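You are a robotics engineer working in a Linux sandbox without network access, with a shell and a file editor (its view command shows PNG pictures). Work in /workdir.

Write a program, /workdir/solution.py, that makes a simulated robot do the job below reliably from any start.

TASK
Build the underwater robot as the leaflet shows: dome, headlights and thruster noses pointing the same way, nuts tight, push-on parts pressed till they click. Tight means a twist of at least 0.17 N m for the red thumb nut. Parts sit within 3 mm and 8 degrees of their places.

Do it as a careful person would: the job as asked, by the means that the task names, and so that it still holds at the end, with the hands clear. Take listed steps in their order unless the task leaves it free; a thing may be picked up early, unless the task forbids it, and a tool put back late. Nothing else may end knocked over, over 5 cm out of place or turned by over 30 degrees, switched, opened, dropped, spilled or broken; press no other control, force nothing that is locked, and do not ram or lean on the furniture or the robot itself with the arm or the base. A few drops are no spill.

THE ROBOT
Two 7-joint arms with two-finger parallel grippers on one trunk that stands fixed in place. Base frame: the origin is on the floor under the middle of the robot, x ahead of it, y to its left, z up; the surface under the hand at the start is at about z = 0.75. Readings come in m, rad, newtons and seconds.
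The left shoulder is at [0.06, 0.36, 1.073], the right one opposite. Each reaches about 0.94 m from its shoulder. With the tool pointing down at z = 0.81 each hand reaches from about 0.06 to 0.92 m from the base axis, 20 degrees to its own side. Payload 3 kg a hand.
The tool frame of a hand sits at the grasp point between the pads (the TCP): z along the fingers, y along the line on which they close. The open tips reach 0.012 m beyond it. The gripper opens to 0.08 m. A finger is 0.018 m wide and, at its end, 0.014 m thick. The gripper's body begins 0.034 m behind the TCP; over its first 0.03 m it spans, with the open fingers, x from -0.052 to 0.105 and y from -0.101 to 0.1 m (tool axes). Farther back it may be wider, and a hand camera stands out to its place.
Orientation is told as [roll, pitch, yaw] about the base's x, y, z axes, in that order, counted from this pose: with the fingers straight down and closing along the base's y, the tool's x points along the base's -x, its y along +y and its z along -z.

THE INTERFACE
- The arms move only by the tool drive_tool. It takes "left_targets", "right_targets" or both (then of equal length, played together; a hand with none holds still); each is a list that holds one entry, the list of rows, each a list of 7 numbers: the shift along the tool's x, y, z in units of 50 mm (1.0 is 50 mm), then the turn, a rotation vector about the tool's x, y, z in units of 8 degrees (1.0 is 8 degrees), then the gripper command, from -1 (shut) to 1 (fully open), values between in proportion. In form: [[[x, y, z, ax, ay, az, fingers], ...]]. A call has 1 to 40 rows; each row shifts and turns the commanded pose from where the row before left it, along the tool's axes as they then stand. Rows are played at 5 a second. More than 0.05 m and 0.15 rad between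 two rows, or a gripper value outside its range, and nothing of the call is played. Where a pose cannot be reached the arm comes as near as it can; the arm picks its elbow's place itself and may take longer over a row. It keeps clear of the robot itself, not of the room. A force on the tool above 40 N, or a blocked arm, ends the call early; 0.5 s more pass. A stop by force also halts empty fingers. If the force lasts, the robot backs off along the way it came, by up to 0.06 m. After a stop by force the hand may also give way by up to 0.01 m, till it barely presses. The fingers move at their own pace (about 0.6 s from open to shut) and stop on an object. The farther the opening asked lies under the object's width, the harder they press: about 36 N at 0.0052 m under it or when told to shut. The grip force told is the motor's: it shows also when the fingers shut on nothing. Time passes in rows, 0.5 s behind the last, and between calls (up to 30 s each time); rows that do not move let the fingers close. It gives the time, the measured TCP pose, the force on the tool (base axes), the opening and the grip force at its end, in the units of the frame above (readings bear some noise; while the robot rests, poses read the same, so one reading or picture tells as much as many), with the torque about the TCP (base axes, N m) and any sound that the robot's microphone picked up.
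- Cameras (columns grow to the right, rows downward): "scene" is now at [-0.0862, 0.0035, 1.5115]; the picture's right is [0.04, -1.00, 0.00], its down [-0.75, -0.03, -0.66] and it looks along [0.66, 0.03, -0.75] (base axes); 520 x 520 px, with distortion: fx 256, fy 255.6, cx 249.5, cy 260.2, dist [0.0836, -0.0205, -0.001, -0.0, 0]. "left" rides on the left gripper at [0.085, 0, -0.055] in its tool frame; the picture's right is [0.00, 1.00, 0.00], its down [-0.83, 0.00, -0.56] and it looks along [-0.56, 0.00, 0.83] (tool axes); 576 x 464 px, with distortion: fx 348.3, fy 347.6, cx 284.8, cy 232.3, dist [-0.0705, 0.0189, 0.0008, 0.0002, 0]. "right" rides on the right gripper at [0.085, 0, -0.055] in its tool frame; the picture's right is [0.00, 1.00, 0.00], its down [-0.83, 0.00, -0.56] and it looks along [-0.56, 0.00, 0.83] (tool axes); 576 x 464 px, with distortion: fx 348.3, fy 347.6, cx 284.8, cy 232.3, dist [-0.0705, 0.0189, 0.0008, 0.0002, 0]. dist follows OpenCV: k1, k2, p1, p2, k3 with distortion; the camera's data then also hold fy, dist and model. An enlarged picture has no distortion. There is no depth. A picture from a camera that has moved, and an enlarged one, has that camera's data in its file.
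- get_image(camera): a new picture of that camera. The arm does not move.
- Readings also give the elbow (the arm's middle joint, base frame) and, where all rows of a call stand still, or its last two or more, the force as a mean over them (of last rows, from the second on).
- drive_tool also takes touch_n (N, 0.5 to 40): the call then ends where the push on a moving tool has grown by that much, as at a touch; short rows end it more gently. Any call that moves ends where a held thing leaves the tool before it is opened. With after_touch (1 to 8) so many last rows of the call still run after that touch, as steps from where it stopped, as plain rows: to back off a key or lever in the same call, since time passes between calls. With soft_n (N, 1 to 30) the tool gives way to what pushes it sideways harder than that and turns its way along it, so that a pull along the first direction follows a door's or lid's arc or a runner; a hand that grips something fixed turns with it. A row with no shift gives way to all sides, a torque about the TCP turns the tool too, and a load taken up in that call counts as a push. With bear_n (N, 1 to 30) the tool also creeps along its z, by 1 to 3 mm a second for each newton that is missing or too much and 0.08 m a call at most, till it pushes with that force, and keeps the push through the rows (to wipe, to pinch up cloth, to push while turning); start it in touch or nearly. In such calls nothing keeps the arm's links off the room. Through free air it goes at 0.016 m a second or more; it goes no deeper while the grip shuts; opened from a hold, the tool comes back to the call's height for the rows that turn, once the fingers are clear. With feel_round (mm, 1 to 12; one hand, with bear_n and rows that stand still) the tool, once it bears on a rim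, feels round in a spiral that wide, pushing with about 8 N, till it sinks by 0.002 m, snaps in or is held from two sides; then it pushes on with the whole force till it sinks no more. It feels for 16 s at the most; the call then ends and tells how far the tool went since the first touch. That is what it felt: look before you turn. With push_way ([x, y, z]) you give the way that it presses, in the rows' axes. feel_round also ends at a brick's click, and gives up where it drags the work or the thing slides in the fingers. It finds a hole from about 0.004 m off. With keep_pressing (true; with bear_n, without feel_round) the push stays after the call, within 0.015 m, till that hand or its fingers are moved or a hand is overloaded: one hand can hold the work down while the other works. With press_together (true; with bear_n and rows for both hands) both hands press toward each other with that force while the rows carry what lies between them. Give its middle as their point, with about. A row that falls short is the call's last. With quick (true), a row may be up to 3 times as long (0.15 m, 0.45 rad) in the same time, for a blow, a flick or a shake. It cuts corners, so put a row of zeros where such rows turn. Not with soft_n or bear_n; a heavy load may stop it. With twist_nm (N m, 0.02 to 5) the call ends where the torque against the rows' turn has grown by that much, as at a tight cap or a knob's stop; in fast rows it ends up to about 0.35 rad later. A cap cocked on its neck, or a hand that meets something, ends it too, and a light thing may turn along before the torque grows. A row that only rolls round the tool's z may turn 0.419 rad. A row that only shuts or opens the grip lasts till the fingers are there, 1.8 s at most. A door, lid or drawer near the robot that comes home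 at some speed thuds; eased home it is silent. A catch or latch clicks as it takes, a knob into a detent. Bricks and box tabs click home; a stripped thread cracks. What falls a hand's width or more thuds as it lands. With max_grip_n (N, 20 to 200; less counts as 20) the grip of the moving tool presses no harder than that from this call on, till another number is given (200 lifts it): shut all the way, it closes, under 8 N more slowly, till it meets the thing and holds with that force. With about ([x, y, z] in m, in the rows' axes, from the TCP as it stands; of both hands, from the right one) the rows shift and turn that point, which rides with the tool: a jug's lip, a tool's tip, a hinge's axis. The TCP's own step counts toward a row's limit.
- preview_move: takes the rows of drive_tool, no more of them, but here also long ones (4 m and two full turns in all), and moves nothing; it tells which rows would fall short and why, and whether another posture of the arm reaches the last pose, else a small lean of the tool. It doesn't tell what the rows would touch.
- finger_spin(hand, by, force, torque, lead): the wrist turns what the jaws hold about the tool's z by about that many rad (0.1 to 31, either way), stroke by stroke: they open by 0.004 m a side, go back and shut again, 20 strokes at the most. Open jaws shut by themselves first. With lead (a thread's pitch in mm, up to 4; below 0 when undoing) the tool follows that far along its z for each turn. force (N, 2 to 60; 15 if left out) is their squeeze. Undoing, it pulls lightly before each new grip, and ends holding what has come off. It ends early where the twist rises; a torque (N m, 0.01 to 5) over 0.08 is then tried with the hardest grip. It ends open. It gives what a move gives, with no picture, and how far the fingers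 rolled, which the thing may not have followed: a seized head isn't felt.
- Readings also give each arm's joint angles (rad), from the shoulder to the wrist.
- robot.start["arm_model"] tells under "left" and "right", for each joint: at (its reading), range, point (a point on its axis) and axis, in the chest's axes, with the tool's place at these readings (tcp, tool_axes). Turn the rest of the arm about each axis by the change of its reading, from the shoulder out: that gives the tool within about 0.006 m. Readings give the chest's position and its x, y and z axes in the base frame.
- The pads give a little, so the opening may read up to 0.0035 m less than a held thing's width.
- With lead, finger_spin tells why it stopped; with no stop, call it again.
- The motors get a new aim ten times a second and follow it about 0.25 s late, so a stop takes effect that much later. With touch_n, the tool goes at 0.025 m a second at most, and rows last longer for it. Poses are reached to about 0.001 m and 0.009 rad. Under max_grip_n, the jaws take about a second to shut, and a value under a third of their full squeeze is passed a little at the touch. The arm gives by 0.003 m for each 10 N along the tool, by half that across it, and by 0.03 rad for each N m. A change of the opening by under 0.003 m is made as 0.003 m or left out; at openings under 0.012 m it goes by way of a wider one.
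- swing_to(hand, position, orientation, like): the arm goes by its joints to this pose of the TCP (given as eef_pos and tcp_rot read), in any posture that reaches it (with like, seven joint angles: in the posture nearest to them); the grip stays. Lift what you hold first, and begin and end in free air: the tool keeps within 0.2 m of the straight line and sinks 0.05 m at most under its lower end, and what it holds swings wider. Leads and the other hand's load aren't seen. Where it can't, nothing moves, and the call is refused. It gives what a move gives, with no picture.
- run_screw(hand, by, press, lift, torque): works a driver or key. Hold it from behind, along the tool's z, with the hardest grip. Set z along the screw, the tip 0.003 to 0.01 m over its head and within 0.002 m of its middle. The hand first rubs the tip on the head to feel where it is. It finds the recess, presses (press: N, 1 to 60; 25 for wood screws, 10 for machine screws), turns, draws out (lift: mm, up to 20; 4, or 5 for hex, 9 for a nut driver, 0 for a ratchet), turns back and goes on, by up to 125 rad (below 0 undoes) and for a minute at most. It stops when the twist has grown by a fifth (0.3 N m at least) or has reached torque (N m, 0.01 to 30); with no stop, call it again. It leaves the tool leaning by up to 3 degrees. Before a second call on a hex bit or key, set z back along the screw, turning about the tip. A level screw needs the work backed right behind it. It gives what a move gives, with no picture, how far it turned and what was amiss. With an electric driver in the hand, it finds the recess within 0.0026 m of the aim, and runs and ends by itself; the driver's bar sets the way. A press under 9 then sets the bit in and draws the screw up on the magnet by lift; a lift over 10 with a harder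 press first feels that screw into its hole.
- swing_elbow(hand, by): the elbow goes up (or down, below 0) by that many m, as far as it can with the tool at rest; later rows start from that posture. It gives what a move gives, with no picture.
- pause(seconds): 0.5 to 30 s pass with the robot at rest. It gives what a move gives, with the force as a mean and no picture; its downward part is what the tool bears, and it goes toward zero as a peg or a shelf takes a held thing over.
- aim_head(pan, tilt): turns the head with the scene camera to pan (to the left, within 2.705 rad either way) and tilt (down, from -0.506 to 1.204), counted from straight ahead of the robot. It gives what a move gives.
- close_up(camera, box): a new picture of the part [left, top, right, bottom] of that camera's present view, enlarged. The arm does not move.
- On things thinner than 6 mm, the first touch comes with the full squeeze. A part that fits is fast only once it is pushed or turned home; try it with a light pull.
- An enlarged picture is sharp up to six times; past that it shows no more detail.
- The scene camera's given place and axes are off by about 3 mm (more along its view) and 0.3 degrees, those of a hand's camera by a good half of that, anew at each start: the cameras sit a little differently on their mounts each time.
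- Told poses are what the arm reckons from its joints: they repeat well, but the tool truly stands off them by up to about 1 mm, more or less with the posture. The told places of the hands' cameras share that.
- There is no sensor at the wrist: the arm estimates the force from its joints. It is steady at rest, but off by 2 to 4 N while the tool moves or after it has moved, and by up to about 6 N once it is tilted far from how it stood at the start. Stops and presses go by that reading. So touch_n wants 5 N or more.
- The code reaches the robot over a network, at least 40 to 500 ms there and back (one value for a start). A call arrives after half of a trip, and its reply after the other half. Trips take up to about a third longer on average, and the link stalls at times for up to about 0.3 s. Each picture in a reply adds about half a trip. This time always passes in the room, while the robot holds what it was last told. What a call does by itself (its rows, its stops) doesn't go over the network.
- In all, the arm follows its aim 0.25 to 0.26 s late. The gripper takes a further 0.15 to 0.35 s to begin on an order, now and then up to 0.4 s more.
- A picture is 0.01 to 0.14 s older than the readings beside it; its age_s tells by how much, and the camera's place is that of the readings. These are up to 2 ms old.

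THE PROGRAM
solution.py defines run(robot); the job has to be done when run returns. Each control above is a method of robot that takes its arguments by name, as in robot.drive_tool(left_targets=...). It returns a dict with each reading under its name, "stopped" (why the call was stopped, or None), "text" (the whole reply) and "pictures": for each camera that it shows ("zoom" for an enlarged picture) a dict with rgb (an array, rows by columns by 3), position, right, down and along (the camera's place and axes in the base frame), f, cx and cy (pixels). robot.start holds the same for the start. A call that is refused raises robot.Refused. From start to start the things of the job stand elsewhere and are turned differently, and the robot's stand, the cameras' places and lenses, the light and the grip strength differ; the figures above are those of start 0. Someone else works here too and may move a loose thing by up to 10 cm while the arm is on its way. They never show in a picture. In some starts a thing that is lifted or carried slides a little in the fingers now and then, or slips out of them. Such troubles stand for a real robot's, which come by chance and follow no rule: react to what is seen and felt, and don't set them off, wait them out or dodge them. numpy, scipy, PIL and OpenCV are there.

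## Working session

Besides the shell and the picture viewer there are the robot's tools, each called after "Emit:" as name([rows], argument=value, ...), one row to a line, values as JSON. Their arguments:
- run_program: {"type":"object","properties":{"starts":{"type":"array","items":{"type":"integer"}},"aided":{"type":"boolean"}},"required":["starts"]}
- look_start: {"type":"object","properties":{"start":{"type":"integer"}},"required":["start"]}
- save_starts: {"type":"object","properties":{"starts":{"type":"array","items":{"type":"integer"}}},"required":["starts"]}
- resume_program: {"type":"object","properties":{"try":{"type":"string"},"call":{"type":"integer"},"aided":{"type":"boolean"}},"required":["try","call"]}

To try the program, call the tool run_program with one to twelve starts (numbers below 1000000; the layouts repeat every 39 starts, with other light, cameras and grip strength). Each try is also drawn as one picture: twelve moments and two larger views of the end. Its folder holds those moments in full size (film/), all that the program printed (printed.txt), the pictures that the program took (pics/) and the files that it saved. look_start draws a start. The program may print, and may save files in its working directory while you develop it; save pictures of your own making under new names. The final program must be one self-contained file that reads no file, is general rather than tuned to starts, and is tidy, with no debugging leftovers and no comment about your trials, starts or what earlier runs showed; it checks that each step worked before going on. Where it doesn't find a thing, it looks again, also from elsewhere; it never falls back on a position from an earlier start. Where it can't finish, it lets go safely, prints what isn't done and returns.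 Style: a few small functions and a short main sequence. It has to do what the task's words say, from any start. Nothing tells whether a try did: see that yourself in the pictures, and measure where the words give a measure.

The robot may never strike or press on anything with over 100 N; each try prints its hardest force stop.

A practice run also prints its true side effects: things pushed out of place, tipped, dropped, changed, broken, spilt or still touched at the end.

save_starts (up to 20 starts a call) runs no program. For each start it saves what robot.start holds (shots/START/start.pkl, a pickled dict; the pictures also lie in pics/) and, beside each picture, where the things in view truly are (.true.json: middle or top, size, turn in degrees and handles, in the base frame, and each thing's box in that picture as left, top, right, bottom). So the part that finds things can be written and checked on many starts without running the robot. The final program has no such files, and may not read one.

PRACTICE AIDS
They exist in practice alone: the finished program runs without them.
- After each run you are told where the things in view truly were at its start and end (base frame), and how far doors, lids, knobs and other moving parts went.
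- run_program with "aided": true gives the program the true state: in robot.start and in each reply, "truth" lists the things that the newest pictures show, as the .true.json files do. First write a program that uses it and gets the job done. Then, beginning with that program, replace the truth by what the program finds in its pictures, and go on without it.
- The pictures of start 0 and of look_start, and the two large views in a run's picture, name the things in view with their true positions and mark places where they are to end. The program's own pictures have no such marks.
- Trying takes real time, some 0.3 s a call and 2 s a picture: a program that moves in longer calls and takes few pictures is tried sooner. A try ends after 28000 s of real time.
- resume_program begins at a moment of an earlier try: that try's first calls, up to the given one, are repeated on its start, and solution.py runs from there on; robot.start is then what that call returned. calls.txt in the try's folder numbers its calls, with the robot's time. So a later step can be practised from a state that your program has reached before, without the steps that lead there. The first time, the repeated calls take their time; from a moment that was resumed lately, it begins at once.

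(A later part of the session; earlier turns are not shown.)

```bash
cd /workdir; cat src/3_arm.py src/4_plan.py
```

```text
# ---------------------------------------------------------------- the arms

OPEN, CAMERA, GAZE = 0.08, np.array([0.085, 0, -0.055]), np.array([-0.56, 0, 0.828])


def raised(T, by):
    return flat(z=by) @ T


def backed(T, by):
    """The tool's pose T, drawn back along the fingers."""
    return T @ flat(z=-by)


def looking_down(x, y, height, heading):
    """The tool's pose that has its camera look straight down on (x, y)."""
    return flat(x, y, TABLE + height, heading) @ pose(turn=(0, 0.595, 0)) @ DOWN @ pose(-CAMERA)


class Arm:
    """One arm with its gripper and camera.  T is the tool's pose as last read, aim as last commanded."""

    def __init__(self, robot, side):
        self.robot, self.side, self.sign = robot, side, 1 if side == "left" else -1
        self.shoulder = np.add(robot.start["chest position"], robot.start["arm_model"][side]["point"][0])
        self.home = flat(0.43, 0.45 * self.sign, 1.08) @ DOWN
        self.posture = [0.1 * self.sign, -0.3, 0.1 * self.sign, 2.4, 0, 1.0, 0.2 * self.sign]
        self.mount, self.paint, self.opening, self.snapped = np.eye(4), None, OPEN, False
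        self.read(robot.start)

    def read(self, reply):
        turn = Rotation.from_euler("xyz", reply[self.side + "_tcp_rot"]).as_rotvec()
        self.T = self.aim = pose(reply[self.side + "_eef_pos"], turn) @ DOWN
        self.gap = reply[self.side + "_finger_gap"]
        self.stopped = reply["stopped"] or ("out of reach" if "out of reach" in reply["text"] else None)
        self.snapped |= bool(re.search("heard:.*(snap|click)", reply["text"]))

    def call(self, control, **arguments):
        try:
            reply = getattr(self.robot, control)(**arguments)
        except self.robot.Refused as refusal:
            raise Trouble(f"{control} was refused: {refusal}")
        self.read(reply)
        return reply

    def wrist(self, T):
        """Where the forearm ends when the tool is at T."""
        flange = backed(T, 0.207)[:3, 3]
        inward = self.shoulder - flange
        return flange + 0.088 * unit(inward - (inward @ T[:3, 2]) * T[:3, 2])

    def heading(self, T):
        """The hand's heading at T, counted without passing the wrist's stop, and its offset from mid-range."""
        x, y, _ = T[:3, 3] - self.shoulder
        middle = np.arctan2(y, x) - self.sign * np.pi / 4
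        offset = wrap(yaw_of(T @ DOWN) - middle)
        return middle + offset, offset

    def reaches(self, T, slack=1.5 * MM):
        return norm(self.wrist(T) - self.shoulder) < 0.7194 - slack and abs(self.heading(T)[1]) < 2.7

    def line(self, A, B, pace=1.0):
        """Poses from A to B, one for each row."""
        ends = []
        for T in (A, B):
            heading = self.heading(T)[0]
            ends.append(np.r_[T[:3, 3], turn_of(T @ DOWN @ flat(yaw=-heading)), heading])
        way = ends[1] - ends[0]
        rows = max(norm(way[:3]) / 0.045, (norm(way[3:6]) + abs(way[6])) / 0.135, 1e-6) / pace
        return [pose(p[:3], p[3:6]) @ flat(yaw=p[6]) @ DOWN for p in np.linspace(*ends, int(np.ceil(rows)) + 1)[1:]]

    def drive(self, poses, **options):
        """Plays one row for each pose; tells whether the last was reached without a stop."""
        steps = [inv(A) @ B for A, B in zip([self.aim] + poses, poses)]
        rows = [np.r_[S[:3, 3] / 0.05, turn_of(S) / np.radians(8), 2 * self.opening / OPEN - 1].tolist() for S in steps]
        for i in range(0, len(rows), 40):
            self.call("drive_tool", **{self.side + "_targets": [rows[i:i + 40]]}, **options)
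            if self.stopped:
                return False
        self.aim = poses[-1]
        return True

    def move(self, *goals, pace=1.0, **options):
        return self.drive([T for A, B in zip((self.aim,) + goals, goals) for T in self.line(A, B, pace)], **options)

    def unwind(self):
        """Goes home by the joints, to the posture that the arm had at the start."""
        self.call("swing_to", hand=self.side, position=self.home[:3, 3].tolist(), orientation=[0, 0, 0], like=self.posture)

    def grip(self, opening):
        self.opening = min(opening, OPEN)
        self.drive([self.aim])

    def press(self, force, **options):
        """Pushes straight down, then eases off again."""
        self.drive([self.aim] * 5, bear_n=force, push_way=(-self.T[2, :3]).tolist(), **options)
        self.drive([raised(self.aim, 6 * MM)], touch_n=5)
        self.aim = self.T

    def settle(self):
        """Lets the arm come to rest, and learns how far it stays from its aim (half of it, if that is little)."""
        aim = self.aim
        self.call("pause", seconds=0.6)
        miss, share = inv(aim) @ self.T, 0.5 if apart(aim, self.T) < 1.5 * MM else 1
        self.aim = aim @ pose(miss[:3, 3] * share, turn_of(miss) * share)

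    def look(self):
        self.settle()
        picture = self.robot.get_image(camera=self.side)["pictures"][self.side]
        view = View(picture, self.mount, self.T, self.gap, self.paint)
        self.paint = view.paint
        return view


# ---------------------------------------------------------------- planning

HOVER = 0.05
Grasp = namedtuple("Grasp", "T width cost")
Move = namedtuple("Move", "cost arm grasp target")


@lru_cache
def hand_boxes(opening):
    """The hand as boxes in the tool's frame: their lowest and highest corners, and their front corners."""
    w = opening / MM / 2
    boxes = [(-21, 21, -102, 102, -34), (-33, 33, -102, 102, -50), (-52, 0, -17, 17, -44), (70, 105, -14, 14, -47),
             (0, 105, -16, 16, -60), (-55, 55, -55, 55, -105)]
    for inner, outer, front in [(w, w + 15, 12), (w, w + 21, -7), (w, w + 27, -14)]:
        boxes += [(-10, 10, inner, outer, front), (-10, 10, -outer, -inner, front)]
    x0, x1, y0, y1, front = np.array(boxes).T * MM
    corners = np.vstack([np.c_[x, y, front] for x in (x0, x1) for y in (y0, y1)])
    return np.c_[x0, y0, front * 0 - 0.25], np.c_[x1, y1, front], corners


def hand_corners(T, opening):
    return apply(T, hand_boxes(opening)[2])


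def clears_table(T, opening):
    return -T[2, 2] > 0.53 and hand_corners(T, opening)[:, 2].min() > TABLE + 2 * MM


def clearance(T, opening, points):
    """The least distance of the points from the hand at T, or on its way there along the fingers."""
    low, high, _ = hand_boxes(opening)
    points = apply(inv(T), points)
    points = points[(abs(points[:, :2]) < 0.125).all(1) & (points[:, 2] < 0.03)][:, None]
    return norm(np.maximum(0, np.maximum(low - points, points - high)), axis=-1).min(initial=0.02)


@lru_cache
def grasps_of(kind, fallen=False):
    """The hand's poses round a part, in the part's frame.  A slanted hand may use a corner of its pads."""
    grasps = []
    for rank, (point, width, heading) in enumerate(kind.grips + kind.low_grips * fallen):
        headings = range(0, 360, 15) if heading is None else (heading, heading + 180)
        tilts = range(-180, 180, 6) if fallen else range(-49, 50, 7)
        for roll, yaw, tilt in np.radians(list(product(kind.rolls, headings, tilts))):
            T = pose(np.array(point) * MM, (roll, 0, 0)) @ flat(yaw=yaw) @ pose(turn=(0, tilt, 0))
            for shift, depth in [(0, 7)] + [(-6, 9.5), (6, 9.5)] * int(fallen or lean_of(T) > 0.55):
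                grasps.append(Grasp(T @ flat(shift * MM, 0, depth * MM) @ DOWN, width * MM, 0.3 * rank + abs(shift) / 3))
    return [grasp for grasp in grasps if clearance(grasp.T, grasp.width + 8 * MM, kind.model.cloud) > 1.5 * MM]


def cloud_of(things):
    return np.vstack([thing.cloud for thing in things] + [np.zeros((1, 3))])


def hand_cost(arm, T, opening, points, need):
    """How awkward it is for the hand to be at T among the points; infinite with under `need` to spare."""
    if not (clears_table(T, opening) and arm.reaches(T) and arm.reaches(raised(T, HOVER))):
        return np.inf
    corners, wrist = hand_corners(T, opening), arm.wrist(T)
    behind = corners[:, 0] - max(0.885, T[0, 3] + 0.045) - 0.3 * (corners[:, 2] - TABLE)
    under = points[norm(points[:, :2] - wrist[:2], axis=1) < 0.15, 2].max(initial=TABLE)
    room = clearance(T, opening, points) if behind.max() < 0 and wrist[2] - under > 0.07 else 0
    if room < need:
        return np.inf
    return max(0, 12 * MM / room - 1) + 0.1 * arm.heading(T)[1] ** 2 + 2.5 * lean_of(T @ DOWN)


def ways_to_take(bench, thing, others, upright=False, spare=8 * MM):
    """The grasps with which the thing can be picked up, as moves without a target, best first.

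    After failed tries the order is stirred, so that other grasps get their turn.
    """
    points, ways = cloud_of(others), []
    points = points[norm(points - thing.middle, axis=1) < 0.4]
    for arm, grasp in product(bench.arms, grasps_of(thing.kind, thing.fallen)):
        if not upright or grasp.T[2, 2] < -0.9999:
            cost = hand_cost(arm, thing.T @ grasp.T, grasp.width + spare, points, spare / 4)
            ways.append(Move(cost + grasp.cost + bench.failures * bench.dice.random(), arm, grasp, None))
    return sorted((way for way in ways if way.cost < np.inf), key=lambda way: way.cost)


def best_move(ways, targets, points):
    """Of these ways to take a thing, the best that can also put it at one of the targets, or None."""
    best, known = Move(np.inf, None, None, None), {}
    points = points[norm(points - targets[0][:3, 3], axis=1) < 0.4]
    for way, target in product(ways, targets):
        if way.cost >= best.cost:
            break
        T = target @ way.grasp.T
        key = way.arm, way.grasp.width, (T * 2000).round().astype(int).tobytes()
        if key not in known:
            known[key] = hand_cost(way.arm, T, way.grasp.width + 4 * MM, points, 1 * MM)
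        if way.cost + known[key] < best.cost:
            best = way._replace(cost=way.cost + known[key], target=target)
    return best if best.arm else None


def gap_to_frame(points, sites):
    """How far the points lie from the outline of the frame at the nearest of these sites, seen from above."""
    beyond = [abs(apply(inv(site), points)[..., :2]) - [0.11, 0.068] for site in sites]
    return norm(np.maximum(0, beyond), axis=-1).min(0)


def frame_way(bench, site):
    """Poses of the frame on its way to the site."""
    return [pose((bench.the(FRAME).T - site)[:3, 3] * share) @ site for share in (0, 0.3, 0.6)]


def rests(thing):
    """Ways to set a thing down, centred on the origin: upright, or as much nearer to that as can be."""
    lean, toppled_about = lean_of(thing.T), np.cross(thing.T[2, :3], [0, 0, 1])
    axis = max((grasp.T[:3, 1] for grasp in grasps_of(thing.kind)), key=lambda y: y @ toppled_about - abs(y[2]))
    turns = [pose(turn=axis * angle) for angle in (0, 0.15, 0.3, 0.45, np.pi / 2) if angle == 0 or angle < lean - 0.5]
    for T in turns + [thing.T] * int(lean > 0.5):
        yield pose(-np.r_[apply(T, thing.model.centre)[:2], apply(T, thing.model.cloud)[:, 2].min()]) @ T


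def table_merit(bench, thing, avoid):
    """For each cell of the table, how good it is to put the thing there; far below zero where it must not be."""
    cells, others = CELLS.reshape(-1, 3), bench.others(thing)
    edge, room = inland(cells, bench.outline), KDTree(cloud_of(others)[:, :2]).query(cells[:, :2])[0]
    site = gap_to_frame(cells, bench.kept_free + [bench.the(FRAME).T])
    toppled = lean_of(thing.T) > 0.5
    merit = 6 * np.minimum(room, 0.15 if toppled else 0.03) + 3 * np.minimum(site, 0.06) + 2 * np.minimum(edge, 0.07)
    merit[(edge < (0.05 if toppled else 0.015)) | (room < 0.012) | (site < 0.035)] = -100
    for point in avoid:
        merit[norm(cells[:, :2] - point[:2], axis=1) < 0.15] = -100
    for far in (other.middle for other in others if bench.stretch(other.middle) > 0.8 and other in bench.loose()):
        shoulder = min((arm.shoulder for arm in bench.arms), key=lambda shoulder: norm(shoulder - far))
        merit -= 0.2 * (norm((cells - far - 0.12 * unit(shoulder - far))[:, :2], axis=1) < 0.17)
    return merit.reshape(CELLS.shape[:2]).astype(np.float32)


def free_places(bench, thing, rest, merit):
    """Poses on the table where the thing, lying as `rest`, is out of the way and within reach, best first."""
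    places, spots = [], CELLS[::3, ::3]
    for yaw in yaw_of(thing.T) + np.radians(range(0, 360, 30)):
        T, footprint = flat(yaw=yaw) @ rest, np.zeros((61, 61), np.uint8)
        cv2.fillConvexPoly(footprint, cv2.convexHull((30.5 + apply(T, thing.model.cloud)[:, :2] / CELL).astype(np.int32)), 1)
        cost = norm(spots - thing.middle, axis=2) + 0.02 * abs(wrap(yaw - yaw_of(thing.T))) - cv2.erode(merit, footprint)[::3, ::3]
        good = (cost < 10) & (bench.stretch(spots) < 0.77)
        places += [(c, spot, T) for c, spot in zip(cost[good], spots[good])]
    places.sort(key=lambda place: place[0])
    return [flat(*spot) @ T for _, spot, T in places[:60] + places[60::len(places) // 200 + 1]]


def move_to_free_place(bench, thing, ways, avoid=(), onward=()):
    """One of these ways to take a thing, with a free place to set it down, or None.

    If `onward` ways are given, one of them has to be able to take it on from there.
    """
    others, merit = bench.others(thing), table_merit(bench, thing, avoid)
    points = cloud_of(others)
    for rest in rests(thing):
        fit = [way for way in ways if clears_table(raised(rest, TABLE) @ way.grasp.T, way.grasp.width + 4 * MM)][:200]
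        for place in free_places(bench, thing, rest, merit) if fit else ():
            costs = (hand_cost(way.arm, place @ way.grasp.T, way.grasp.width + 8 * MM, points, 4 * MM) for way in onward[:40])
            move = (not onward or any(cost < np.inf for cost in costs)) and best_move(fit, [place], points)
            if move:
                return move
    return None


def hindrance(bench, thing, spared):
    """A loose part that keeps the hands from the thing, and the places that must stay free for them."""
    loose, options = [other for other in bench.loose() if other is not thing and other not in spared], []
    for way in ways_to_take(bench, thing, bench.others(thing, *loose))[:100]:
        T = thing.T @ way.grasp.T
        hindering = [other for other in loose if hand_cost(way.arm, T, way.grasp.width + 8 * MM, other.cloud, 2 * MM) == np.inf]
        if hindering:
            options.append((len(hindering), hindering[0], [T[:3, 3], way.arm.wrist(T)]))
    if not options:
        raise Trouble(f"there is no way to move the {thing.kind.name}")
    return min(options, key=lambda option: option[0])[1:]
```

```bash
cd /workdir; cat src/5_bench.py src/6_steps.py
```

```text
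# ---------------------------------------------------------------- knowing the bench

class Bench:
    """The two arms and what is known of the table and the parts."""

    def __init__(self, robot):
        self.arms = [Arm(robot, "right"), Arm(robot, "left")]
        self.things = [Thing(kind) for kind in KINDS for _ in range(kind.count)]
        self.outline, self.kept_free, self.failures, self.dice = None, [], 0, np.random.default_rng(0)

    def the(self, kind):
        return next(thing for thing in self.things if thing.kind is kind)

    def others(self, *things):
        return [thing for thing in self.things if thing not in things and not thing.lost]

    def loose(self, kind=None):
        return [thing for thing in self.others(self.the(FRAME)) if thing.base is None and kind in (None, thing.kind)]

    def fitted(self):
        return [thing for thing in self.things if isinstance(thing.base, Thing)]

    def missing(self):
        return [thing for thing in self.things if thing.lost]

    def held(self, arm):
        return next((thing for thing in self.things if thing.base is arm), None)

    def stretch(self, points, arms=None):
        """How far the nearer arm has to reach out to each point."""
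        return np.min([norm(points[..., :2] - arm.shoulder[:2], axis=-1) for arm in arms or self.arms], 0)


def park(bench, arm):
    if apart(arm.T, arm.home) > 0.02:
        fly(bench, arm, arm.home)
        arm.unwind()


def travel(bench, arm, goal):
    """Takes the hand to the goal, with the other arm out of the way."""
    park(bench, bench.arms[arm is bench.arms[0]])
    fly(bench, arm, goal)


def fly(bench, arm, goal):
    """Goes up, across and down to the goal, clear of everything."""
    held = bench.held(arm)
    points = cloud_of(bench.others(held))
    load = apply(held.seat, held.model.cloud[::5]) if held else np.zeros((1, 3))
    height = TABLE
    for T in [arm.T] + arm.line(arm.T, goal):
        top = points[norm(points[:, :2] - T[:2, 3], axis=1) < 0.14, 2].max(initial=TABLE)
        lowest = min(hand_corners(T, OPEN)[:, 2].min(), apply(T, load)[:, 2].min(), arm.wrist(T)[2] - 0.1)
        height = max(height, top + 0.015 + T[2, 3] - lowest)
    way = [raised(T, max(0, height - T[2, 3])) for T in (arm.aim, goal)]
    if not arm.move(way[0], way[0], way[1], way[1], goal, pace=0.5 if held else 1):
        raise Trouble(f"the {arm.side} arm was stopped on its way: {arm.stopped}")


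def overview(bench, x, shift):
    """Four pictures of the table from above, which also tell how the cameras sit on the hands."""
    views = []
    for arm, ys in zip(bench.arms, [(-0.02, -0.24), (0.17, 0.38)]):
        for y in ys:
            arm.opening = OPEN
            travel(bench, arm, looking_down(x, y + shift, 0.42, np.pi))
            views.append(arm.look())
        arm.mount = fit_mount(views[-2:])
    return views


def look_round(bench, kind, spot):
    """Close pictures of a spot from three sides, as far as the nearer arm gets round it."""
    arm, others = min(bench.arms, key=lambda arm: norm(arm.shoulder - spot)), bench.others()
    points, poses, views = cloud_of(others), [], []
    for far, roll, pitch, heading in product((0.16, 0.24), (-0.5, 0, 0.5), (-0.2, 0, 0.3, 0.6), np.arange(0, 6.2, np.pi / 8)):
        T = flat(*spot, heading) @ pose(turn=(roll, pitch, 0)) @ DOWN @ pose(-CAMERA - (far + 1.5 * kind.model.radius) * GAZE)
        hidden = any(thing.model.hides(apply(inv(thing.T) @ T, CAMERA), apply(inv(thing.T), spot[None]))[0]
                     for thing in others if norm(thing.middle - spot) > 0.01)
        cost = hand_cost(arm, T, OPEN, points, 15 * MM)
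        poses += [(0.05 * cost + 2 * far + hidden, T)] * int(cost < np.inf)
    for side in circle(0.6, 3) if poses else ():
        arm.opening = OPEN
        travel(bench, arm, min(poses, key=lambda p: p[0] + norm(p[1][:2, :3] @ GAZE - side))[1])
        views.append(arm.look())
    if not views:
        raise Trouble(f"there is no way to look at the {kind.name}")
    return views


def check_frame(bench, views):
    """Finds the frame, with all that is on it, if it is not where it is thought to be."""
    frame, on_it = bench.the(FRAME), bench.fitted()
    solids = [(colour, apply(inv(frame.T) @ thing.T, rings), edges) for thing in on_it for colour, rings, edges in thing.model.solids]
    whole = Kind("frame", 1, GREY if bench.the(DECK) in on_it else DARK, 1, frame.model.solids + solids, [])
    others = bench.others(frame, *on_it)
    if frame.lost or max(measure([view], whole, frame.T, others).score for view in views) < 0.55:
        T = detect(views, whole, others)
        frame.seat, frame.lost = frame.seat if T is None else T, T is None


def find_upright(bench, views, kind):
    """The pose of a part that stands in the overview; which way a thruster points is seen from close by."""
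    T = detect(views, kind, bench.others())
    if T is None or kind is not THRUSTER:
        return T
    views = look_round(bench, kind, apply(T, kind.model.centre))
    fits = [measure(views, kind, either, bench.others()) for either in turned(T, 2)]
    NOTE('nose', np.array([fit[:2] for fit in fits]))
    return max(fits, key=lambda fit: fit.score).T


def find_anyhow(bench, views, thing):
    """The pose of a lost part that may have fallen, from close looks at the likeliest spots."""
    kind, others = thing.kind, bench.others()
    for spot in likely_spots(views, kind, others, bench.outline, thing.middle, 0.2):
        close = look_round(bench, kind, spot)
        T = identify(close, kind, next(likely_spots(close, kind, others, bench.outline, spot, 0.06)), others)
        if T is not None:
            return T
    return None


def find(bench, views, thing):
    T = find_upright(bench, views, thing.kind) if thing.seat is None or thing.kind is DECK else None
    if T is None and thing.seat is not None:
        T = find_anyhow(bench, views, thing)
    if T is not None:
        thing.T, thing.lost = T, False


def survey(bench):
    """Looks over the table, from other places if need be, till every part is known."""
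    for x, shift in [(0.74, 0), (0.66, 0.08), (0.8, -0.08)]:
        views = overview(bench, x, shift + 0.01 * bench.failures)
        bench.outline = table_outline(views) if bench.outline is None else bench.outline
        check_frame(bench, views)
        for view in views:
            check_loose(bench, view)
        for thing in bench.missing() if not bench.the(FRAME).lost else ():
            find(bench, views, thing)
        if not bench.missing():
            return
    raise Trouble("not found: " + ", ".join(thing.kind.name for thing in bench.missing()))


def check_loose(bench, view, wanted=None):
    """Measures the wanted part and the loose ones that the view shows well; forgets those that are gone."""
    for thing in bench.loose() + [wanted] * (wanted is bench.the(FRAME)):
        others = bench.others(thing)
        clear = unit(view.eye - thing.middle)[2] > 0.6 and view.shows(thing.cloud[::7], others).mean() > 0.85
        if thing is wanted or clear and not thing.fallen:
            fit = measure([view], thing.kind, thing.T, others, least=0.2)
            if fit.score > 0.45 or thing is wanted and fit.edges > 0.7:
                thing.T = fit.T
            elif thing is wanted or fit.score < 0.15 and fit.edges < 0.6:
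                thing.forget()
    if wanted and bench.missing():
        raise Trouble(f"a {bench.missing()[0].kind.name} is not where it was")


# ---------------------------------------------------------------- taking and putting

FIRM = np.array([0.3 * MM, 0.7 * MM, 0.2 * MM, 1e-6, 1e-6, 0.02])
SLID = np.array([4 * MM, 0.7 * MM, 4 * MM, 1e-6, 0.15, 0.02])


def take(bench, thing, move):
    """Looks at the thing from close by and grips it."""
    arm, grasp = move.arm, move.grasp
    planned = thing.T @ grasp.T
    arm.opening = min(grasp.width + 8 * MM, OPEN)
    travel(bench, arm, backed(planned, HOVER))
    check_loose(bench, arm.look(), thing)
    T = thing.T @ grasp.T
    if apart(T, planned) > 8 * MM or norm(turn_of(inv(T) @ planned)) > 0.15:
        raise Trouble(f"the {thing.kind.name} stands otherwise than it seemed")
    if not (arm.move(backed(T, HOVER - 5 * MM), backed(T, 35 * MM)) and arm.move(T, touch_n=8)):
        raise Trouble(f"the fingers met something beside the {thing.kind.name}")
    arm.grip(0)
    thing.attach(arm)
    if not -4 * MM < arm.gap - grasp.width < 2 * MM:
        let_go(arm, thing)
        thing.forget()
        raise Trouble(f"the {thing.kind.name} was not between the fingers")


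def let_go(arm, thing, base=None):
    thing.attach(base)
    arm.grip(arm.gap + 5 * MM)
    arm.move(backed(arm.aim, 20 * MM), pace=0.2)
    arm.move(backed(arm.aim, HOVER - 20 * MM))


def measure_held(bench, arm, thing, view):
    """Measures how the thing sits in the fingers; it is taken to have slid only where that shows clearly."""
    if arm.gap < 5 * MM:
        raise Trouble(f"the {thing.kind.name} has slipped out")
    (firm, edges), (slid, better) = [fit_edges([view], thing.model, thing.T, bench.others(thing), doubt, arm.T)
                                     for doubt in (FIRM, SLID)]
    thing.T = slid if better.mean() > edges.mean() + 0.06 else firm


def put_down(bench, thing, move, anew):
    """Sets the held thing on the table; `anew` tells that it may not stay as it is put and has to be found again."""
    arm = move.arm
    travel(bench, arm, raised(move.target, 15 * MM) @ inv(thing.seat))
    measure_held(bench, arm, thing, arm.look())
    arm.move(raised(move.target, -1.0 * MM) @ inv(thing.seat), pace=0.05, touch_n=7)
    if apart(thing.T, move.target) > 7 * MM:
        raise Trouble(f"the {thing.kind.name} did not get down to the table")
    thing.T = move.target
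    let_go(arm, thing)
    if anew:
        return thing.forget()
    check_loose(bench, arm.look(), thing)


def move_aside(bench, thing, avoid=(), onward=(), waiting=()):
    """Carries the thing to a free place, or else first a part that hinders that."""
    move = move_to_free_place(bench, thing, ways_to_take(bench, thing, bench.others(thing)), avoid, onward)
    if not move:
        return move_aside(bench, *hindrance(bench, thing, waiting), waiting=[thing, *waiting])
    toppled = lean_of(thing.T) > 0.1
    take(bench, thing, move)
    put_down(bench, thing, move, toppled)


def empty_hands(bench):
    """After a failed try, sets down what a hand still holds, or notes that it has dropped."""
    for arm in bench.arms:
        thing = bench.held(arm)
        if thing and arm.gap < 5 * MM:
            thing.forget()
        elif thing:
            move = move_to_free_place(bench, thing, [Move(0, arm, Grasp(inv(thing.seat), arm.gap, 0), None)])
            if not (move and arm.move(raised(arm.aim, 15 * MM), pace=0.1, touch_n=10)):
                arm.move(raised(arm.aim, -0.15), touch_n=6)
                let_go(arm, thing)
                return thing.forget()
            put_down(bench, thing, move, lean_of(move.target) > 0.1)


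# ---------------------------------------------------------------- the frame

def in_the_way(bench, site):
    """The loose parts that stand on the frame's way to the site, or too close to it to be taken."""
    way = frame_way(bench, site)
    return [thing for thing in bench.loose() if gap_to_frame(thing.cloud[::5], [site]).min() < 0.035
            or gap_to_frame(thing.cloud[::5], way).min() < 0.008]


def within_reach(bench, site, limit=0.79):
    """Whether both hands, fingers down, reach every seat of the frame at this site."""
    seats = apply(site, np.c_[rect(0.16, 0.09), np.zeros(4)])
    return all(bench.stretch(seats, [arm]).max() < limit for arm in bench.arms)


def choose_site(bench, suits):
    """A pose on the table that suits the frame, with the fewest parts to move first."""
    sites = [flat(x, y, TABLE, yaw) for x, y, yaw
             in product(np.arange(0.55, 0.7, 0.01), np.arange(-0.14, 0.25, 0.02), (-1.75, -1.57, -1.4))]
    corners = np.c_[rect(0.22, 0.136), np.zeros(4)]
    sites = [site for site in sites if inland(apply(site, corners), bench.outline).min() > 0.005]
    sites.sort(key=lambda site: len(in_the_way(bench, site)) + 2 * apart(site, bench.the(FRAME).T) + abs(yaw_of(site) + 1.57))
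    for site in filter(suits, sites):
        return site
    raise Trouble("there is no place for the frame from which everything is within reach")


def bring_frame(bench, site):
    frame = bench.the(FRAME)
    others = bench.others(frame)
    move = best_move(ways_to_take(bench, frame, others, upright=True), [site], cloud_of(others))
    if not move:
        raise Trouble("there is no way to move the frame")
    take(bench, frame, move)
    arm, goal = move.arm, site @ inv(frame.seat)
    arm.move(raised(arm.T, 5 * MM), raised(goal, 5 * MM), goal, pace=0.15)
    let_go(arm, frame)
    frame.T = flat(*frame.T[:2, 3], TABLE, yaw_of(frame.T))
    check_loose(bench, arm.look(), frame)


def prepare(bench):
    """Does the next thing that is needed to have the frame within reach; tells whether it is.

    A part so far out that the frame would then bar the way to it is fetched first.
    """
    def ways(thing, *sites):
        return len(ways_to_take(bench, thing, [Thing(FRAME, site) for site in sites]))

    def barred(thing, site, enough=6):
        return bench.stretch(thing.middle) > 0.8 and ways(thing, site) < min(enough, ways(thing))

    here = bench.the(FRAME).T
    site = here if within_reach(bench, here, 0.795) else choose_site(bench, lambda site: within_reach(bench, site))
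    far = next((thing for thing in bench.loose() if barred(thing, site)), None)
    if far and barred(far, here, 1):
        site, far = choose_site(bench, lambda site: not barred(far, site)), None
    bench.kept_free = frame_way(bench, site)
    hindering = [far] if far else in_the_way(bench, site) if site is not here else []
    if hindering:
        move_aside(bench, min(hindering, key=lambda thing: thing.T[0, 3]))
    elif site is not here:
        bring_frame(bench, site)
    return site is here and not far


# ---------------------------------------------------------------- fitting

def refit_frame(bench, view):
    """Measures the frame again, by its deck once that is on."""
    frame = bench.the(FRAME)
    base = bench.the(DECK) if bench.the(DECK).base is frame else frame
    doubt = np.array([3 * MM, 3 * MM, 1 * MM, 1e-6, 1e-6, 0.03])
    T, edges = fit_edges([view], base.model, base.T, bench.others(base), doubt)
    if edges.mean() < 0.45:
        raise Trouble("the frame is not where it was")
    frame.T = T @ inv(base.T) @ frame.T


def insert(bench, arm, thing, base, T, depth):
    """Lines the held thing up over its seat, which is at T on the base, and lowers it till it touches."""
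    def goal(height):
        return raised(base.T @ T, height) @ inv(thing.seat)

    travel(bench, arm, goal(depth + 10 * MM))
    for _ in range(3):
        view = arm.look()
        refit_frame(bench, view)
        measure_held(bench, arm, thing, view)
        if apart(goal(depth + 10 * MM), arm.T) < 2 * MM:
            break
        arm.move(goal(depth + 10 * MM))
    arm.snapped = False
    arm.move(goal(depth + 3 * MM), pace=0.1)
    arm.settle()
    arm.move(goal(-2.5 * MM), pace=0.035, touch_n=8)
    NOTE('insert', thing.kind.name, 'off', (inv(base.T @ T) @ thing.T)[:3, 3] / MM)
    if arm.gap < 5 * MM or apart(thing.T, base.T @ T) > depth + 6 * MM:
        raise Trouble(f"the {thing.kind.name} did not get to its seat")


def is_down(thing, place):
    return thing.T[2, 3] - place[2, 3] < 2.5 * MM


def lay_in(arm, thing, place):
    if not is_down(thing, place):
        arm.press(10, feel_round=3)
        NOTE('felt', (thing.T - place)[:3, 3] / MM)
    if not is_down(thing, place):
        raise Trouble(f"the {thing.kind.name} does not go into its seat")


def press_home(arm, thing, place):
    for force in (20, 25, 30):
        arm.press(force, **({} if force == 20 or is_down(thing, place) else {"feel_round": 3}))
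        NOTE('pressed', force, (thing.T - place)[:3, 3] / MM, arm.snapped)
        if arm.snapped:
            return
    raise Trouble(f"the {thing.kind.name} does not click in")


def screw_tight(arm, thing, place):
    """Spins the nut down its stud, setting the open hand true again after each run of strokes."""
    height = thing.T[2, 3] - place[2, 3]
    thing.attach(None)
    for _ in range(8):
        reply = arm.call("finger_spin", hand=arm.side, by=31, torque=NUT_TORQUE, lead=PITCH / MM)
        height = max(0, height - abs(reply["fingers rolled"]) / (2 * np.pi) * PITCH)
        NOTE('spun', height / MM, arm.T[2, 3] / MM)
        if "twist" in (arm.stopped or "") and height < 2.5 * MM:
            return
        arm.opening = 36 * MM
        arm.move(flat(*place[:2, 3], place[2, 3] + height + 17.5 * MM, yaw_of(arm.T @ DOWN)) @ DOWN, touch_n=10)
    raise Trouble("a thumb nut does not get tight")


def sits_right(bench, thing, view):
    refit_frame(bench, view)
    found, edges = fit_edges([view], thing.model, thing.T, bench.others(thing), np.array([2 * MM] * 3 + [0.03] * 3))
    NOTE('verify', thing.kind.name, (inv(thing.T) @ found)[:3, 3] / MM, np.degrees(turn_of(inv(thing.T) @ found)), edges.mean())
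    return edges.mean() > 0.5 and apart(found, thing.T) < 3 * MM and norm(turn_of(inv(found) @ thing.T)) < 0.1


def install(bench, seat):
    """Does the next thing that is needed to fill the seat; tells whether it is filled."""
    base, moves, upright = bench.the(seat.base), [], seat.fasten is not lay_in
    for thing in bench.loose(seat.kind):
        ways = ways_to_take(bench, thing, bench.others(thing), upright)
        moves.append((best_move(ways, turned(base.T @ seat.T, seat.kind.sides), cloud_of(bench.others(thing))), thing))
    move, thing = min(moves, key=lambda m: m[0].cost if m[0] else 1000 + bench.stretch(m[1].middle))
    if not move:
        fitted = Thing(seat.kind, seat.T, base)
        move_aside(bench, thing, onward=ways_to_take(bench, fitted, bench.others(thing), upright, spare=4 * MM))
        return False
    T = inv(base.T) @ move.target
    take(bench, thing, move)
    insert(bench, move.arm, thing, base, T, seat.depth)
    seat.fasten(move.arm, thing, base.T @ T)
    let_go(move.arm, thing, base)
    thing.seat = T
    if not sits_right(bench, thing, move.arm.look()) and seat.fasten is lay_in:
        thing.forget()
        raise Trouble(f"the {thing.kind.name} does not sit right")
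    return True


# ---------------------------------------------------------------- the job

Seat = namedtuple("Seat", "kind base T depth fasten")
NUT_TORQUE, PITCH = 0.25, 1 * MM


def seats(kind, base, xs, ys, z, depth, fasten):
    """Seats in mm on the base part, with how deep a part goes into them and how it is made fast."""
    return [Seat(kind, base, flat(x * MM, y * MM, z * MM), depth * MM, fasten) for x, y in product(xs, ys)]


LEAFLET = [*seats(WEIGHT, FRAME, [22], [45, -45], 14, 9, lay_in),
           *seats(BATTERY, FRAME, [-81], [0], 14, 9, press_home),
           *seats(HEADLIGHT, FRAME, [76], [45, -45], 14, 9, press_home),
           *seats(THRUSTER, FRAME, [-76], [45, -45], 14, 9, press_home),
           *seats(HULL, FRAME, [12.05], [0], 14, 9, lay_in),
           *seats(DECK, FRAME, [0], [0], 76, 13, lay_in),
           *seats(NUT, DECK, [-28], [50, -50], 4, 9, screw_tight),
           *seats(PROPELLER, DECK, [22], [45, -45], 6, 8, press_home),
           *seats(BEACON, DECK, [-80], [0], 4, 11, press_home),
           *seats(GUARD, DECK, [22], [45, -45], 4, 6, press_home),
           *seats(FLOAT, DECK, [80, -80], [44, -44], 4, 11, press_home)]


def achieve(bench, step, *arguments):
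    """Repeats a step till it tells that it is done, seeing to lost and fallen parts on the way."""
    bench.failures, upset = 0, False
    for _ in range(40):
        try:
            empty_hands(bench)
            if upset or bench.missing():
                survey(bench)
            upset, fallen = False, [thing for thing in bench.loose() if thing.fallen]
            if fallen:
                move_aside(bench, max(fallen, key=lambda thing: thing.middle[2]))
            elif step(bench, *arguments):
                return
        except Trouble as trouble:
            NOTE('TROUBLE', trouble)
            bench.failures, upset = bench.failures + 1, True
            if bench.failures > 8:
                raise
    raise Trouble("too many tries")


def stand_clear(bench):
    """Lowers what a hand still holds till it rests, lets go of it and takes both arms back."""
    for arm in sorted(bench.arms, key=lambda arm: -apart(arm.T, arm.home)):
        try:
            if bench.held(arm):
                arm.move(raised(arm.aim, -0.15 * (arm.gap > 5 * MM)), touch_n=6)
                let_go(arm, bench.held(arm))
            park(bench, arm)
        except Trouble as trouble:
            print(f"The {arm.side} arm is not parked: {trouble}")


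def run(robot):
    bench, open_seats = Bench(robot), list(LEAFLET)
    try:
        achieve(bench, prepare)
        while open_seats:
            achieve(bench, install, open_seats[0])
            open_seats.pop(0)
    except Trouble as trouble:
        print(f"Giving up: {trouble}. Not fitted:", ", ".join(seat.kind.name for seat in open_seats))
    finally:
        stand_clear(bench)
```

```bash
cd /workdir; cat dev/wrap.py dev/st.py dev/build.py dev/lg.sh dev/ed.py dev/dry.py; cat /tmp/e1.py; ls runs | tail -30
```

```text
# ================================================================ DEV WRAPPER
import pickle as _pk, base64 as _b64, time as _time, traceback as _tb, json as _json
_log = open('log.txt', 'w'); _N = [0, 0.0]; _truth = {}
def _fmt(a):
    if isinstance(a, (float, np.floating)): return f'{a:.2f}'
    if isinstance(a, np.ndarray): return '[' + ' '.join(f'{v:.2f}' for v in a.ravel()) + ']'
    return str(a)
def NOTE(*a):
    _log.write(f'#{_N[0]} {_N[1]:.0f}s ' + ' '.join(map(_fmt, a)) + '\n'); _log.flush()
_call = Arm.call
_KEYS = ('clock', 'left_', 'right_', 'chest', 'head pan')
def _call2(self, control, **kw):
    _N[0] += 1
    r = _call(self, control, **kw); _N[1] = r['clock']
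    extra = ' | '.join(l for l in r['text'].split('\n') if l and not l.startswith(_KEYS + ('stopped',)) and 'joints allow' not in l)
    o = {k: (len(v[0]) if k.endswith('targets') else v) for k, v in kw.items()}
    NOTE('   .', control, o, self.T[:3, 3] / MM, np.degrees(np.array(r[self.side + '_tcp_rot'])), 'gap', self.gap / MM, 'F', np.array(r[self.side + '_contact_force']), 'q', np.array(r[self.side + '_joint angles']), 'STOP ' + str(self.stopped).split(';')[0][11:] if self.stopped else '', extra if control != 'get_image' else '')
    if 'truth' in r and r['truth']: _truth['now'] = r['truth']
    return r
Arm.call = _call2
def _state(bench):
    idx = lambda b: None if b is None else (b.side if isinstance(b, Arm) else bench.things.index(b))
    d = {k: v for k, v in vars(bench).items() if k not in ('arms', 'things')}
    d['things'] = [(KINDS.index(t.kind), t.seat, idx(t.base), t.lost) for t in bench.things]
    d['arms'] = [(a.mount, a.opening, a.shoulder, a.paint) for a in bench.arms]
    return d
def _restore(bench, d):
    for k, v in d.items():
        if k not in ('arms', 'things'): setattr(bench, k, v)
    bench.things = [Thing(KINDS[k], T) for k, T, *_ in d['things']]
    for t, (_, _, b, lost) in zip(bench.things, d['things']):
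        t.lost = lost
        t.base = None if b is None else next(a for a in bench.arms if a.side == b) if isinstance(b, str) else bench.things[b]
    for a, v in zip(bench.arms, d['arms']): a.mount, a.opening, a.shoulder, a.paint = v
_states = {}; _B = [None]; _looks = {}
def _save(tag):
    _states[_N[0]] = (tag, _state(_B[0])); _pk.dump(_states, open('states.pkl', 'wb'))
_look = Arm.look
def _look2(self):
    v = _look(self); _N[0] += 1; NOTE('   look', self.side); _save('look ' + self.side); return v
Arm.look = _look2
def _traced(name, show=None):
    f = globals()[name]
    def g(*a, **k):
        d = [x.kind.name + ('@' + _fmt(x.T[:3, 3] / MM) + _fmt(np.degrees(yaw_of(x.T))) + (f' lean {np.degrees(lean_of(x.T)):.0f}' if x.fallen else '') if isinstance(x, Thing) else _fmt(x.T[:2, 3] / MM)) if isinstance(x, Seat) or isinstance(x, Thing) and x.seat is not None else
             f'{x.arm.side} cost {x.cost:.1f} tilt {np.degrees(lean_of(x.grasp.T @ DOWN)):.0f} w {x.grasp.width / MM:.0f} to {_fmt(x.target[:3, 3] / MM)} lean {np.degrees(lean_of(x.target)):.0f}' if isinstance(x, Move) else '' for x in a]
        if name in ('install', 'prepare'): _save(name)
        NOTE('>', name, *[x for x in d if x]); return f(*a, **k)
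    globals()[name] = g
for _n in TRACED: _traced(_n)
_fit = fit_edges
def fit_edges(view, model, T, others=(), doubt=STANDING, *a, **k):
    R = _fit(view, model, T, others, doubt, *a, **k)
    if 1e-5 < doubt[2] < 5 * MM:
        D = inv(T) @ R[0]
        NOTE('   fit', next(kk.name for kk in KINDS if kk.model is model), 'moved', D[:3, 3] / MM, np.degrees(turn_of(D)), 'share', R[1].mean())
    return R
_measure = measure; _chk = check_loose
def check_loose(bench, view, wanted=None):
    global measure
    def m(view, kind, T, others, *a, **k):
        F = _measure(view, kind, T, others, *a, **k); s, e, R = F
        if s < 0.6 or apart(T, R) > 3 * MM or wanted and kind is wanted.kind: NOTE('   seen', kind.name, R[:3, 3] / MM, 'moved', (R - T)[:3, 3] / MM, np.degrees(wrap(yaw_of(R) - yaw_of(T))), 'score', s, e)
        return F
    measure = m
    try: return _chk(bench, view, wanted)
    finally: measure = _measure
_Bench = Bench.__init__
def _init(self, robot):
    _Bench(self, robot); _B[0] = self
    if RESUME: _restore(self, _pk.loads(_b64.b64decode(RESUME[1]))); _N[0] = RESUME[0]
Bench.__init__ = _init
_run = run
def run(robot):
    t0 = _time.process_time()
    if RESUME and 'arm_model' not in robot.start:
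        robot.start['arm_model'] = {s: {'point': [[0.06, y, 0]]} for s, y in (('left', .36), ('right', -.36))}
    try: (EXPERIMENT if 'EXPERIMENT' in globals() else _run)(robot)
    except Exception: NOTE(_tb.format_exc()); print(_tb.format_exc()[-150:])
    _save('end'); NOTE('cpu', _time.process_time() - t0)
exec(open('/workdir/dev/off.py').read())
class FakeArm(Arm):
    def __init__(s, side):
        s.side, s.sign = side, 1 if side=='left' else -1
        s.home = flat(0.43, 0.45 * s.sign, 1.08) @ DOWN; s.T=s.aim=s.home; s.gap=0.08
def bench_of(run, n=None):
    st=pickle.load(open(f'/workdir/runs/{run}/states.pkl','rb')); d=st[max(st) if n is None else n][1]
    b=Bench.__new__(Bench); b.arms=[FakeArm('right'),FakeArm('left')]
    b.last_seen,b.kept_free,b.failures,b.dice={},[],0,np.random.default_rng(0)
    for k,v in d.items():
        if k not in('arms','things'): setattr(b,k,v)
    b.things=[Thing(KINDS[k],T) for k,T,*_ in d['things']]
    for t,(_,_,bb,*l) in zip(b.things,d['things']):
        t.lost=bool(l and l[0])
        t.base=None if bb is None else next(a for a in b.arms if a.side==bb) if isinstance(bb,str) else b.things[bb]
    for a,v in zip(b.arms,d['arms']): a.mount,a.opening,a.shoulder,a.paint=v
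    if b.outline is not None and b.outline.ndim==3: b.outline=ConvexHull(b.outline[:,0]).equations
    return b
def plan_view(b,out,extra=()):
    im=np.full((560,1100,3),230,np.uint8); px=lambda P:np.c_[550-P[:,1]*1000,560-(P[:,0]-0.48)*1000].astype(int)
    C=CELLS.reshape(-1,3)
    for q in px(C[abs(inland(C,b.outline))<.0025]): cv2.circle(im,tuple(q.tolist()),1,(0,0,0))
    cols={DARK:(40,40,40),GREY:(120,120,120),BLUE:(200,80,0),YELLOW:(0,200,220),GREEN:(0,150,0),RED:(0,0,220),ORANGE:(0,130,255)}
    for t in b.others():
        for q in px(t.cloud): cv2.circle(im,tuple(q.tolist()),0,cols[t.kind.colour])
    for site in b.kept_free[:1]: cv2.polylines(im,[px(apply(site,np.c_[rect(.22,.136),np.zeros(4)])).astype(np.int32)],True,(255,0,255))
    for a in b.arms:
        for r in (.8,.89): cv2.circle(im,tuple(px(a.shoulder[None])[0].tolist()),int(r*1000),(200,200,150))
    cv2.imwrite(out,im)
import os,re
def looks(run):
    """call number of each look -> (picture file, gap mm, side)"""
    d=f'/workdir/runs/{run}'; lines=open(d+'/log.txt').read().split('\n')
    L=[(int(l[1:].split()[0]),float(re.search(r'gap ([\d.-]+)',lines[i-1])[1]),l.split()[-1]) for i,l in enumerate(lines) if re.match(r'#\d+ \d+s    look',l)]
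    fs=[f for f in sorted(glob.glob(d+'/pics/*.png'),key=lambda f:int(os.path.basename(f).split('_')[0])) if not os.path.basename(f).startswith('000_')]
    assert len(fs)==len(L),(len(fs),len(L))
    return {n:(f,g,s) for (n,g,s),f in zip(L,fs)}
def view_at(run,n,b=None):
    b=b or bench_of(run,n); f,g,s=looks(run)[n]; a=next(a for a in b.arms if a.side==s)
    v=mkview(f,a.mount,a.paint,g); v.file=f; return v,b
PAL=np.array([(255,0,255),(200,220,240),(130,130,130),(0,0,0),(200,80,0),(0,160,0),(0,220,240),(0,130,255),(0,0,220),(255,255,255),(0,90,200)],np.uint8)
"""build.py [final] [try call] [exp=file] [skip=n]"""
import sys,glob,pickle,base64,re
a=sys.argv[1:]
src=''.join(open(f).read() for f in sorted(glob.glob('/workdir/src/*.py')))
if a==['final']:
    src=''.join(l for l in src.splitlines(True) if not l.strip().startswith('NOTE('))
    open('/workdir/solution.py','w').write(src); sys.exit()
opt=dict(x.split('=') for x in a if '=' in x); a=[x for x in a if '=' not in x]
res='None'
if a:
    st=pickle.load(open(f'/workdir/runs/{a[0]}/states.pkl','rb')); n=int(a[1]); print(st[n][0])
    res=repr((n,base64.b64encode(pickle.dumps(st[n][1])).decode()))
tr=[n for n in 'take put_down move_aside bring_frame install prepare overview look_round insert'.split() if f'def {n}(' in src]
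src+=f'\nRESUME={res}\nTRACED={tr}\n'
if 'skip' in opt: src+=f'LEAFLET=LEAFLET[{opt["skip"]}:]\n'
src+=open('/workdir/dev/wrap.py').read()
if 'exp' in opt: src+=open(opt['exp']).read()
open('/workdir/solution.py','w').write(src)
#!/bin/bash
# lg.sh try [from to] [all]
f=/workdir/runs/$1*/log.txt; a=${2:-0}; b=${3:-99999}
awk -F'[# ]' -v a=$a -v b=$b '(/^#/ && $2>=a && $2<=b) || (!/^#/ && b==99999)' $f | sed -E 's/^#([0-9]+) [0-9]+s +/\1 /; s/drive_tool//; s/_targets//; s/\.00\b//g' | { if [ -z "$4" ]; then grep -vE '^[0-9]+ (\. |look)'; else grep -v 'pause\|look'; fi; } | cut -c1-${W:-190}
def sub(f,a,b,n=1):
    s=open(f).read(); assert s.count(a)>=1,(f,a); open(f,'w').write(s.replace(a,b) if n==0 else s.replace(a,b,n))
def between(f,a,b,new):
    s=open(f).read(); i=s.index(a); j=s.index(b,i) if b else len(s); open(f,'w').write(s[:i]+new+s[j:])
S1,S2,S3,S4,S5,S6=['/workdir/src/'+x for x in '1_shapes.py 2_vision.py 3_arm.py 4_plan.py 5_bench.py 6_steps.py'.split()]
"""dry run of the planner on true layouts: no robot, parts jump to their targets"""
exec(open('/workdir/dev/st.py').read())
import sys
LOG=[]
def take(bench,thing,move): LOG.append((thing.kind.name,move.arm.side[0],round(np.degrees(lean_of(thing.T@move.grasp.T@DOWN))),round(float(move.cost),1)))
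def put_down(bench,thing,move,anew):
    if len(LOG)>3 and all(x[:2]==('aside',thing.kind.name) for x in LOG[-4:-1]): raise KeyError('loop')
    thing.T=move.target; LOG[-1]=('aside',)+LOG[-1]
def bring_frame(bench,site):
    f=bench.the(FRAME); o=bench.others(f); m=best_move(ways_to_take(bench,f,o,upright=True),[site],cloud_of(o))
    if not m: raise Trouble('frame')
    f.T=site; LOG.append(('FRAME',site[:2,3].round(2).tolist()))
def insert(*a): pass
def let_go(arm,thing,base=None): thing.attach(base)
def sits_right(*a): return True
def survey(b): pass
FakeArm.look=lambda s:None
_lay=lay_in
def nothing(*a): pass
def lay_in(*a): pass
LEAFLET=[s._replace(fasten=lay_in if s.fasten is _lay else nothing) for s in LEAFLET]
def NOTE(*a):
    if a[0]=='TROUBLE': LOG.append(str(a[1])); raise KeyError
def dry(b,verbose=False):
    LOG.clear(); t0=time.time()
    try:
        achieve(b,prepare)
        for s in LEAFLET: achieve(b,install,s)
        ok=True
    except (Trouble,KeyError) as e: ok=False
    print('OK' if ok else 'FAIL',f'{time.time()-t0:.0f}s','; '.join(x if isinstance(x,str) else ' '.join(map(str,x)) for x in LOG[:60] if verbose or isinstance(x,str) or x[0] in('aside','FRAME') or x[2]>0 or x[3]>6)); return ok

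def survey_bench(n):
    """bench from saved survey states (runs) or from truth"""
    b=bench_of('017_start1',16); b.things=[]
    L=json.load(open(f'/workdir/shots/{n}/pics/000_scene.true.json'))['things']
    names={'vehicle frame':FRAME,'vehicle deck':DECK,'red thumb nut':NUT}; names.update({k.name:k for k in KINDS})
    for t in L:
        k=names[t['name']]; T=flat(*t['centre'][:2],TABLE,np.radians(t['yaw']))@flat(-k.model.centre[0],-k.model.centre[1]); b.things.append(Thing(k,T))
    rng=np.random.default_rng(n)
    for k in [k for k in KINDS for _ in range(k.count-sum(t.kind is k for t in b.things))]:
        for _ in range(999):
            p=(rng.uniform(.58,.8),rng.uniform(.25,.52)) if k is FLOAT else (rng.uniform(.58,.72),rng.uniform(.03,.2)) if k is GUARD else (rng.uniform(.58,.8),rng.uniform(-.28,-.05))
            t=Thing(k,flat(*p,TABLE,rng.uniform(-2.2,-.9)))
            if KDTree(cloud_of(b.things)[:,:2]).query(t.cloud[:,:2])[0].min()>.025 and all(gap_to_frame(t.middle,[b.the(q).T])>.03 for q in (FRAME,DECK)): break
        b.things.append(t)
    return b
if __name__=='__main__' and len(sys.argv)>1:
    for n in map(int,sys.argv[1:]):
        b=survey_bench(n); print(n,end=' ')
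        if not dry(b): plan_view(b,f'/tmp/p{n}.png')
        sys.stdout.flush()

def EXPERIMENT(robot):
    """drops each kind on purpose, tilted, and lets the recovery stand it up"""
    bench = Bench(robot); done = lambda b: True
    achieve(bench, done)
    n = int(abs(robot.start['left_eef_pos'][0]) * 1e4) % 2
    for kind in [[THRUSTER, BEACON, FLOAT, NUT, WEIGHT], [HEADLIGHT, BATTERY, GUARD, PROPELLER, HULL]][n]:
        try:
            thing = min(bench.loose(kind), key=lambda t: bench.stretch(t.middle))
            ways = ways_to_take(bench, thing, bench.others(thing))
            move = move_to_free_place(bench, thing, ways)
            take(bench, thing, move); arm = move.arm
            c = apply(move.target, kind.model.centre) + [0.02, 0, 0.04]
            T = raised(move.target, 0.04) @ inv(thing.seat); T[0, 3] += 0.02
            ax = T[:3, 1] * (1 if (pose(turn=T[:3, 1]) @ T)[0, 2] > (pose(turn=-T[:3, 1]) @ T)[0, 2] else -1)
            travel(bench, arm, pose(c) @ pose(turn=ax * 0.95) @ pose(-c) @ T)
            arm.grip(OPEN); NOTE('DROPPED', kind.name); thing.forget()
            achieve(bench, done)
            NOTE('RECOVERED', kind.name)
        except Trouble as e:
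            NOTE('FAILED', kind.name, e)
            bench.things = [t for t in bench.things if not t.lost and not t.fallen] 
    stand_clear(bench)
008_start3
008_start5
008_start7
008_start9
009_start2
010_start2
011_start2
012_start2
013_start2
014_start2
015_start2
016_start2
017_start0
017_start1
017_start2
017_start3
017_start4
017_start5
018_start1
019_start1
020_start0
020_start14
020_start15
020_start17
020_start4
020_start5
021_start2
021_start3
021_start7
021_start8
```

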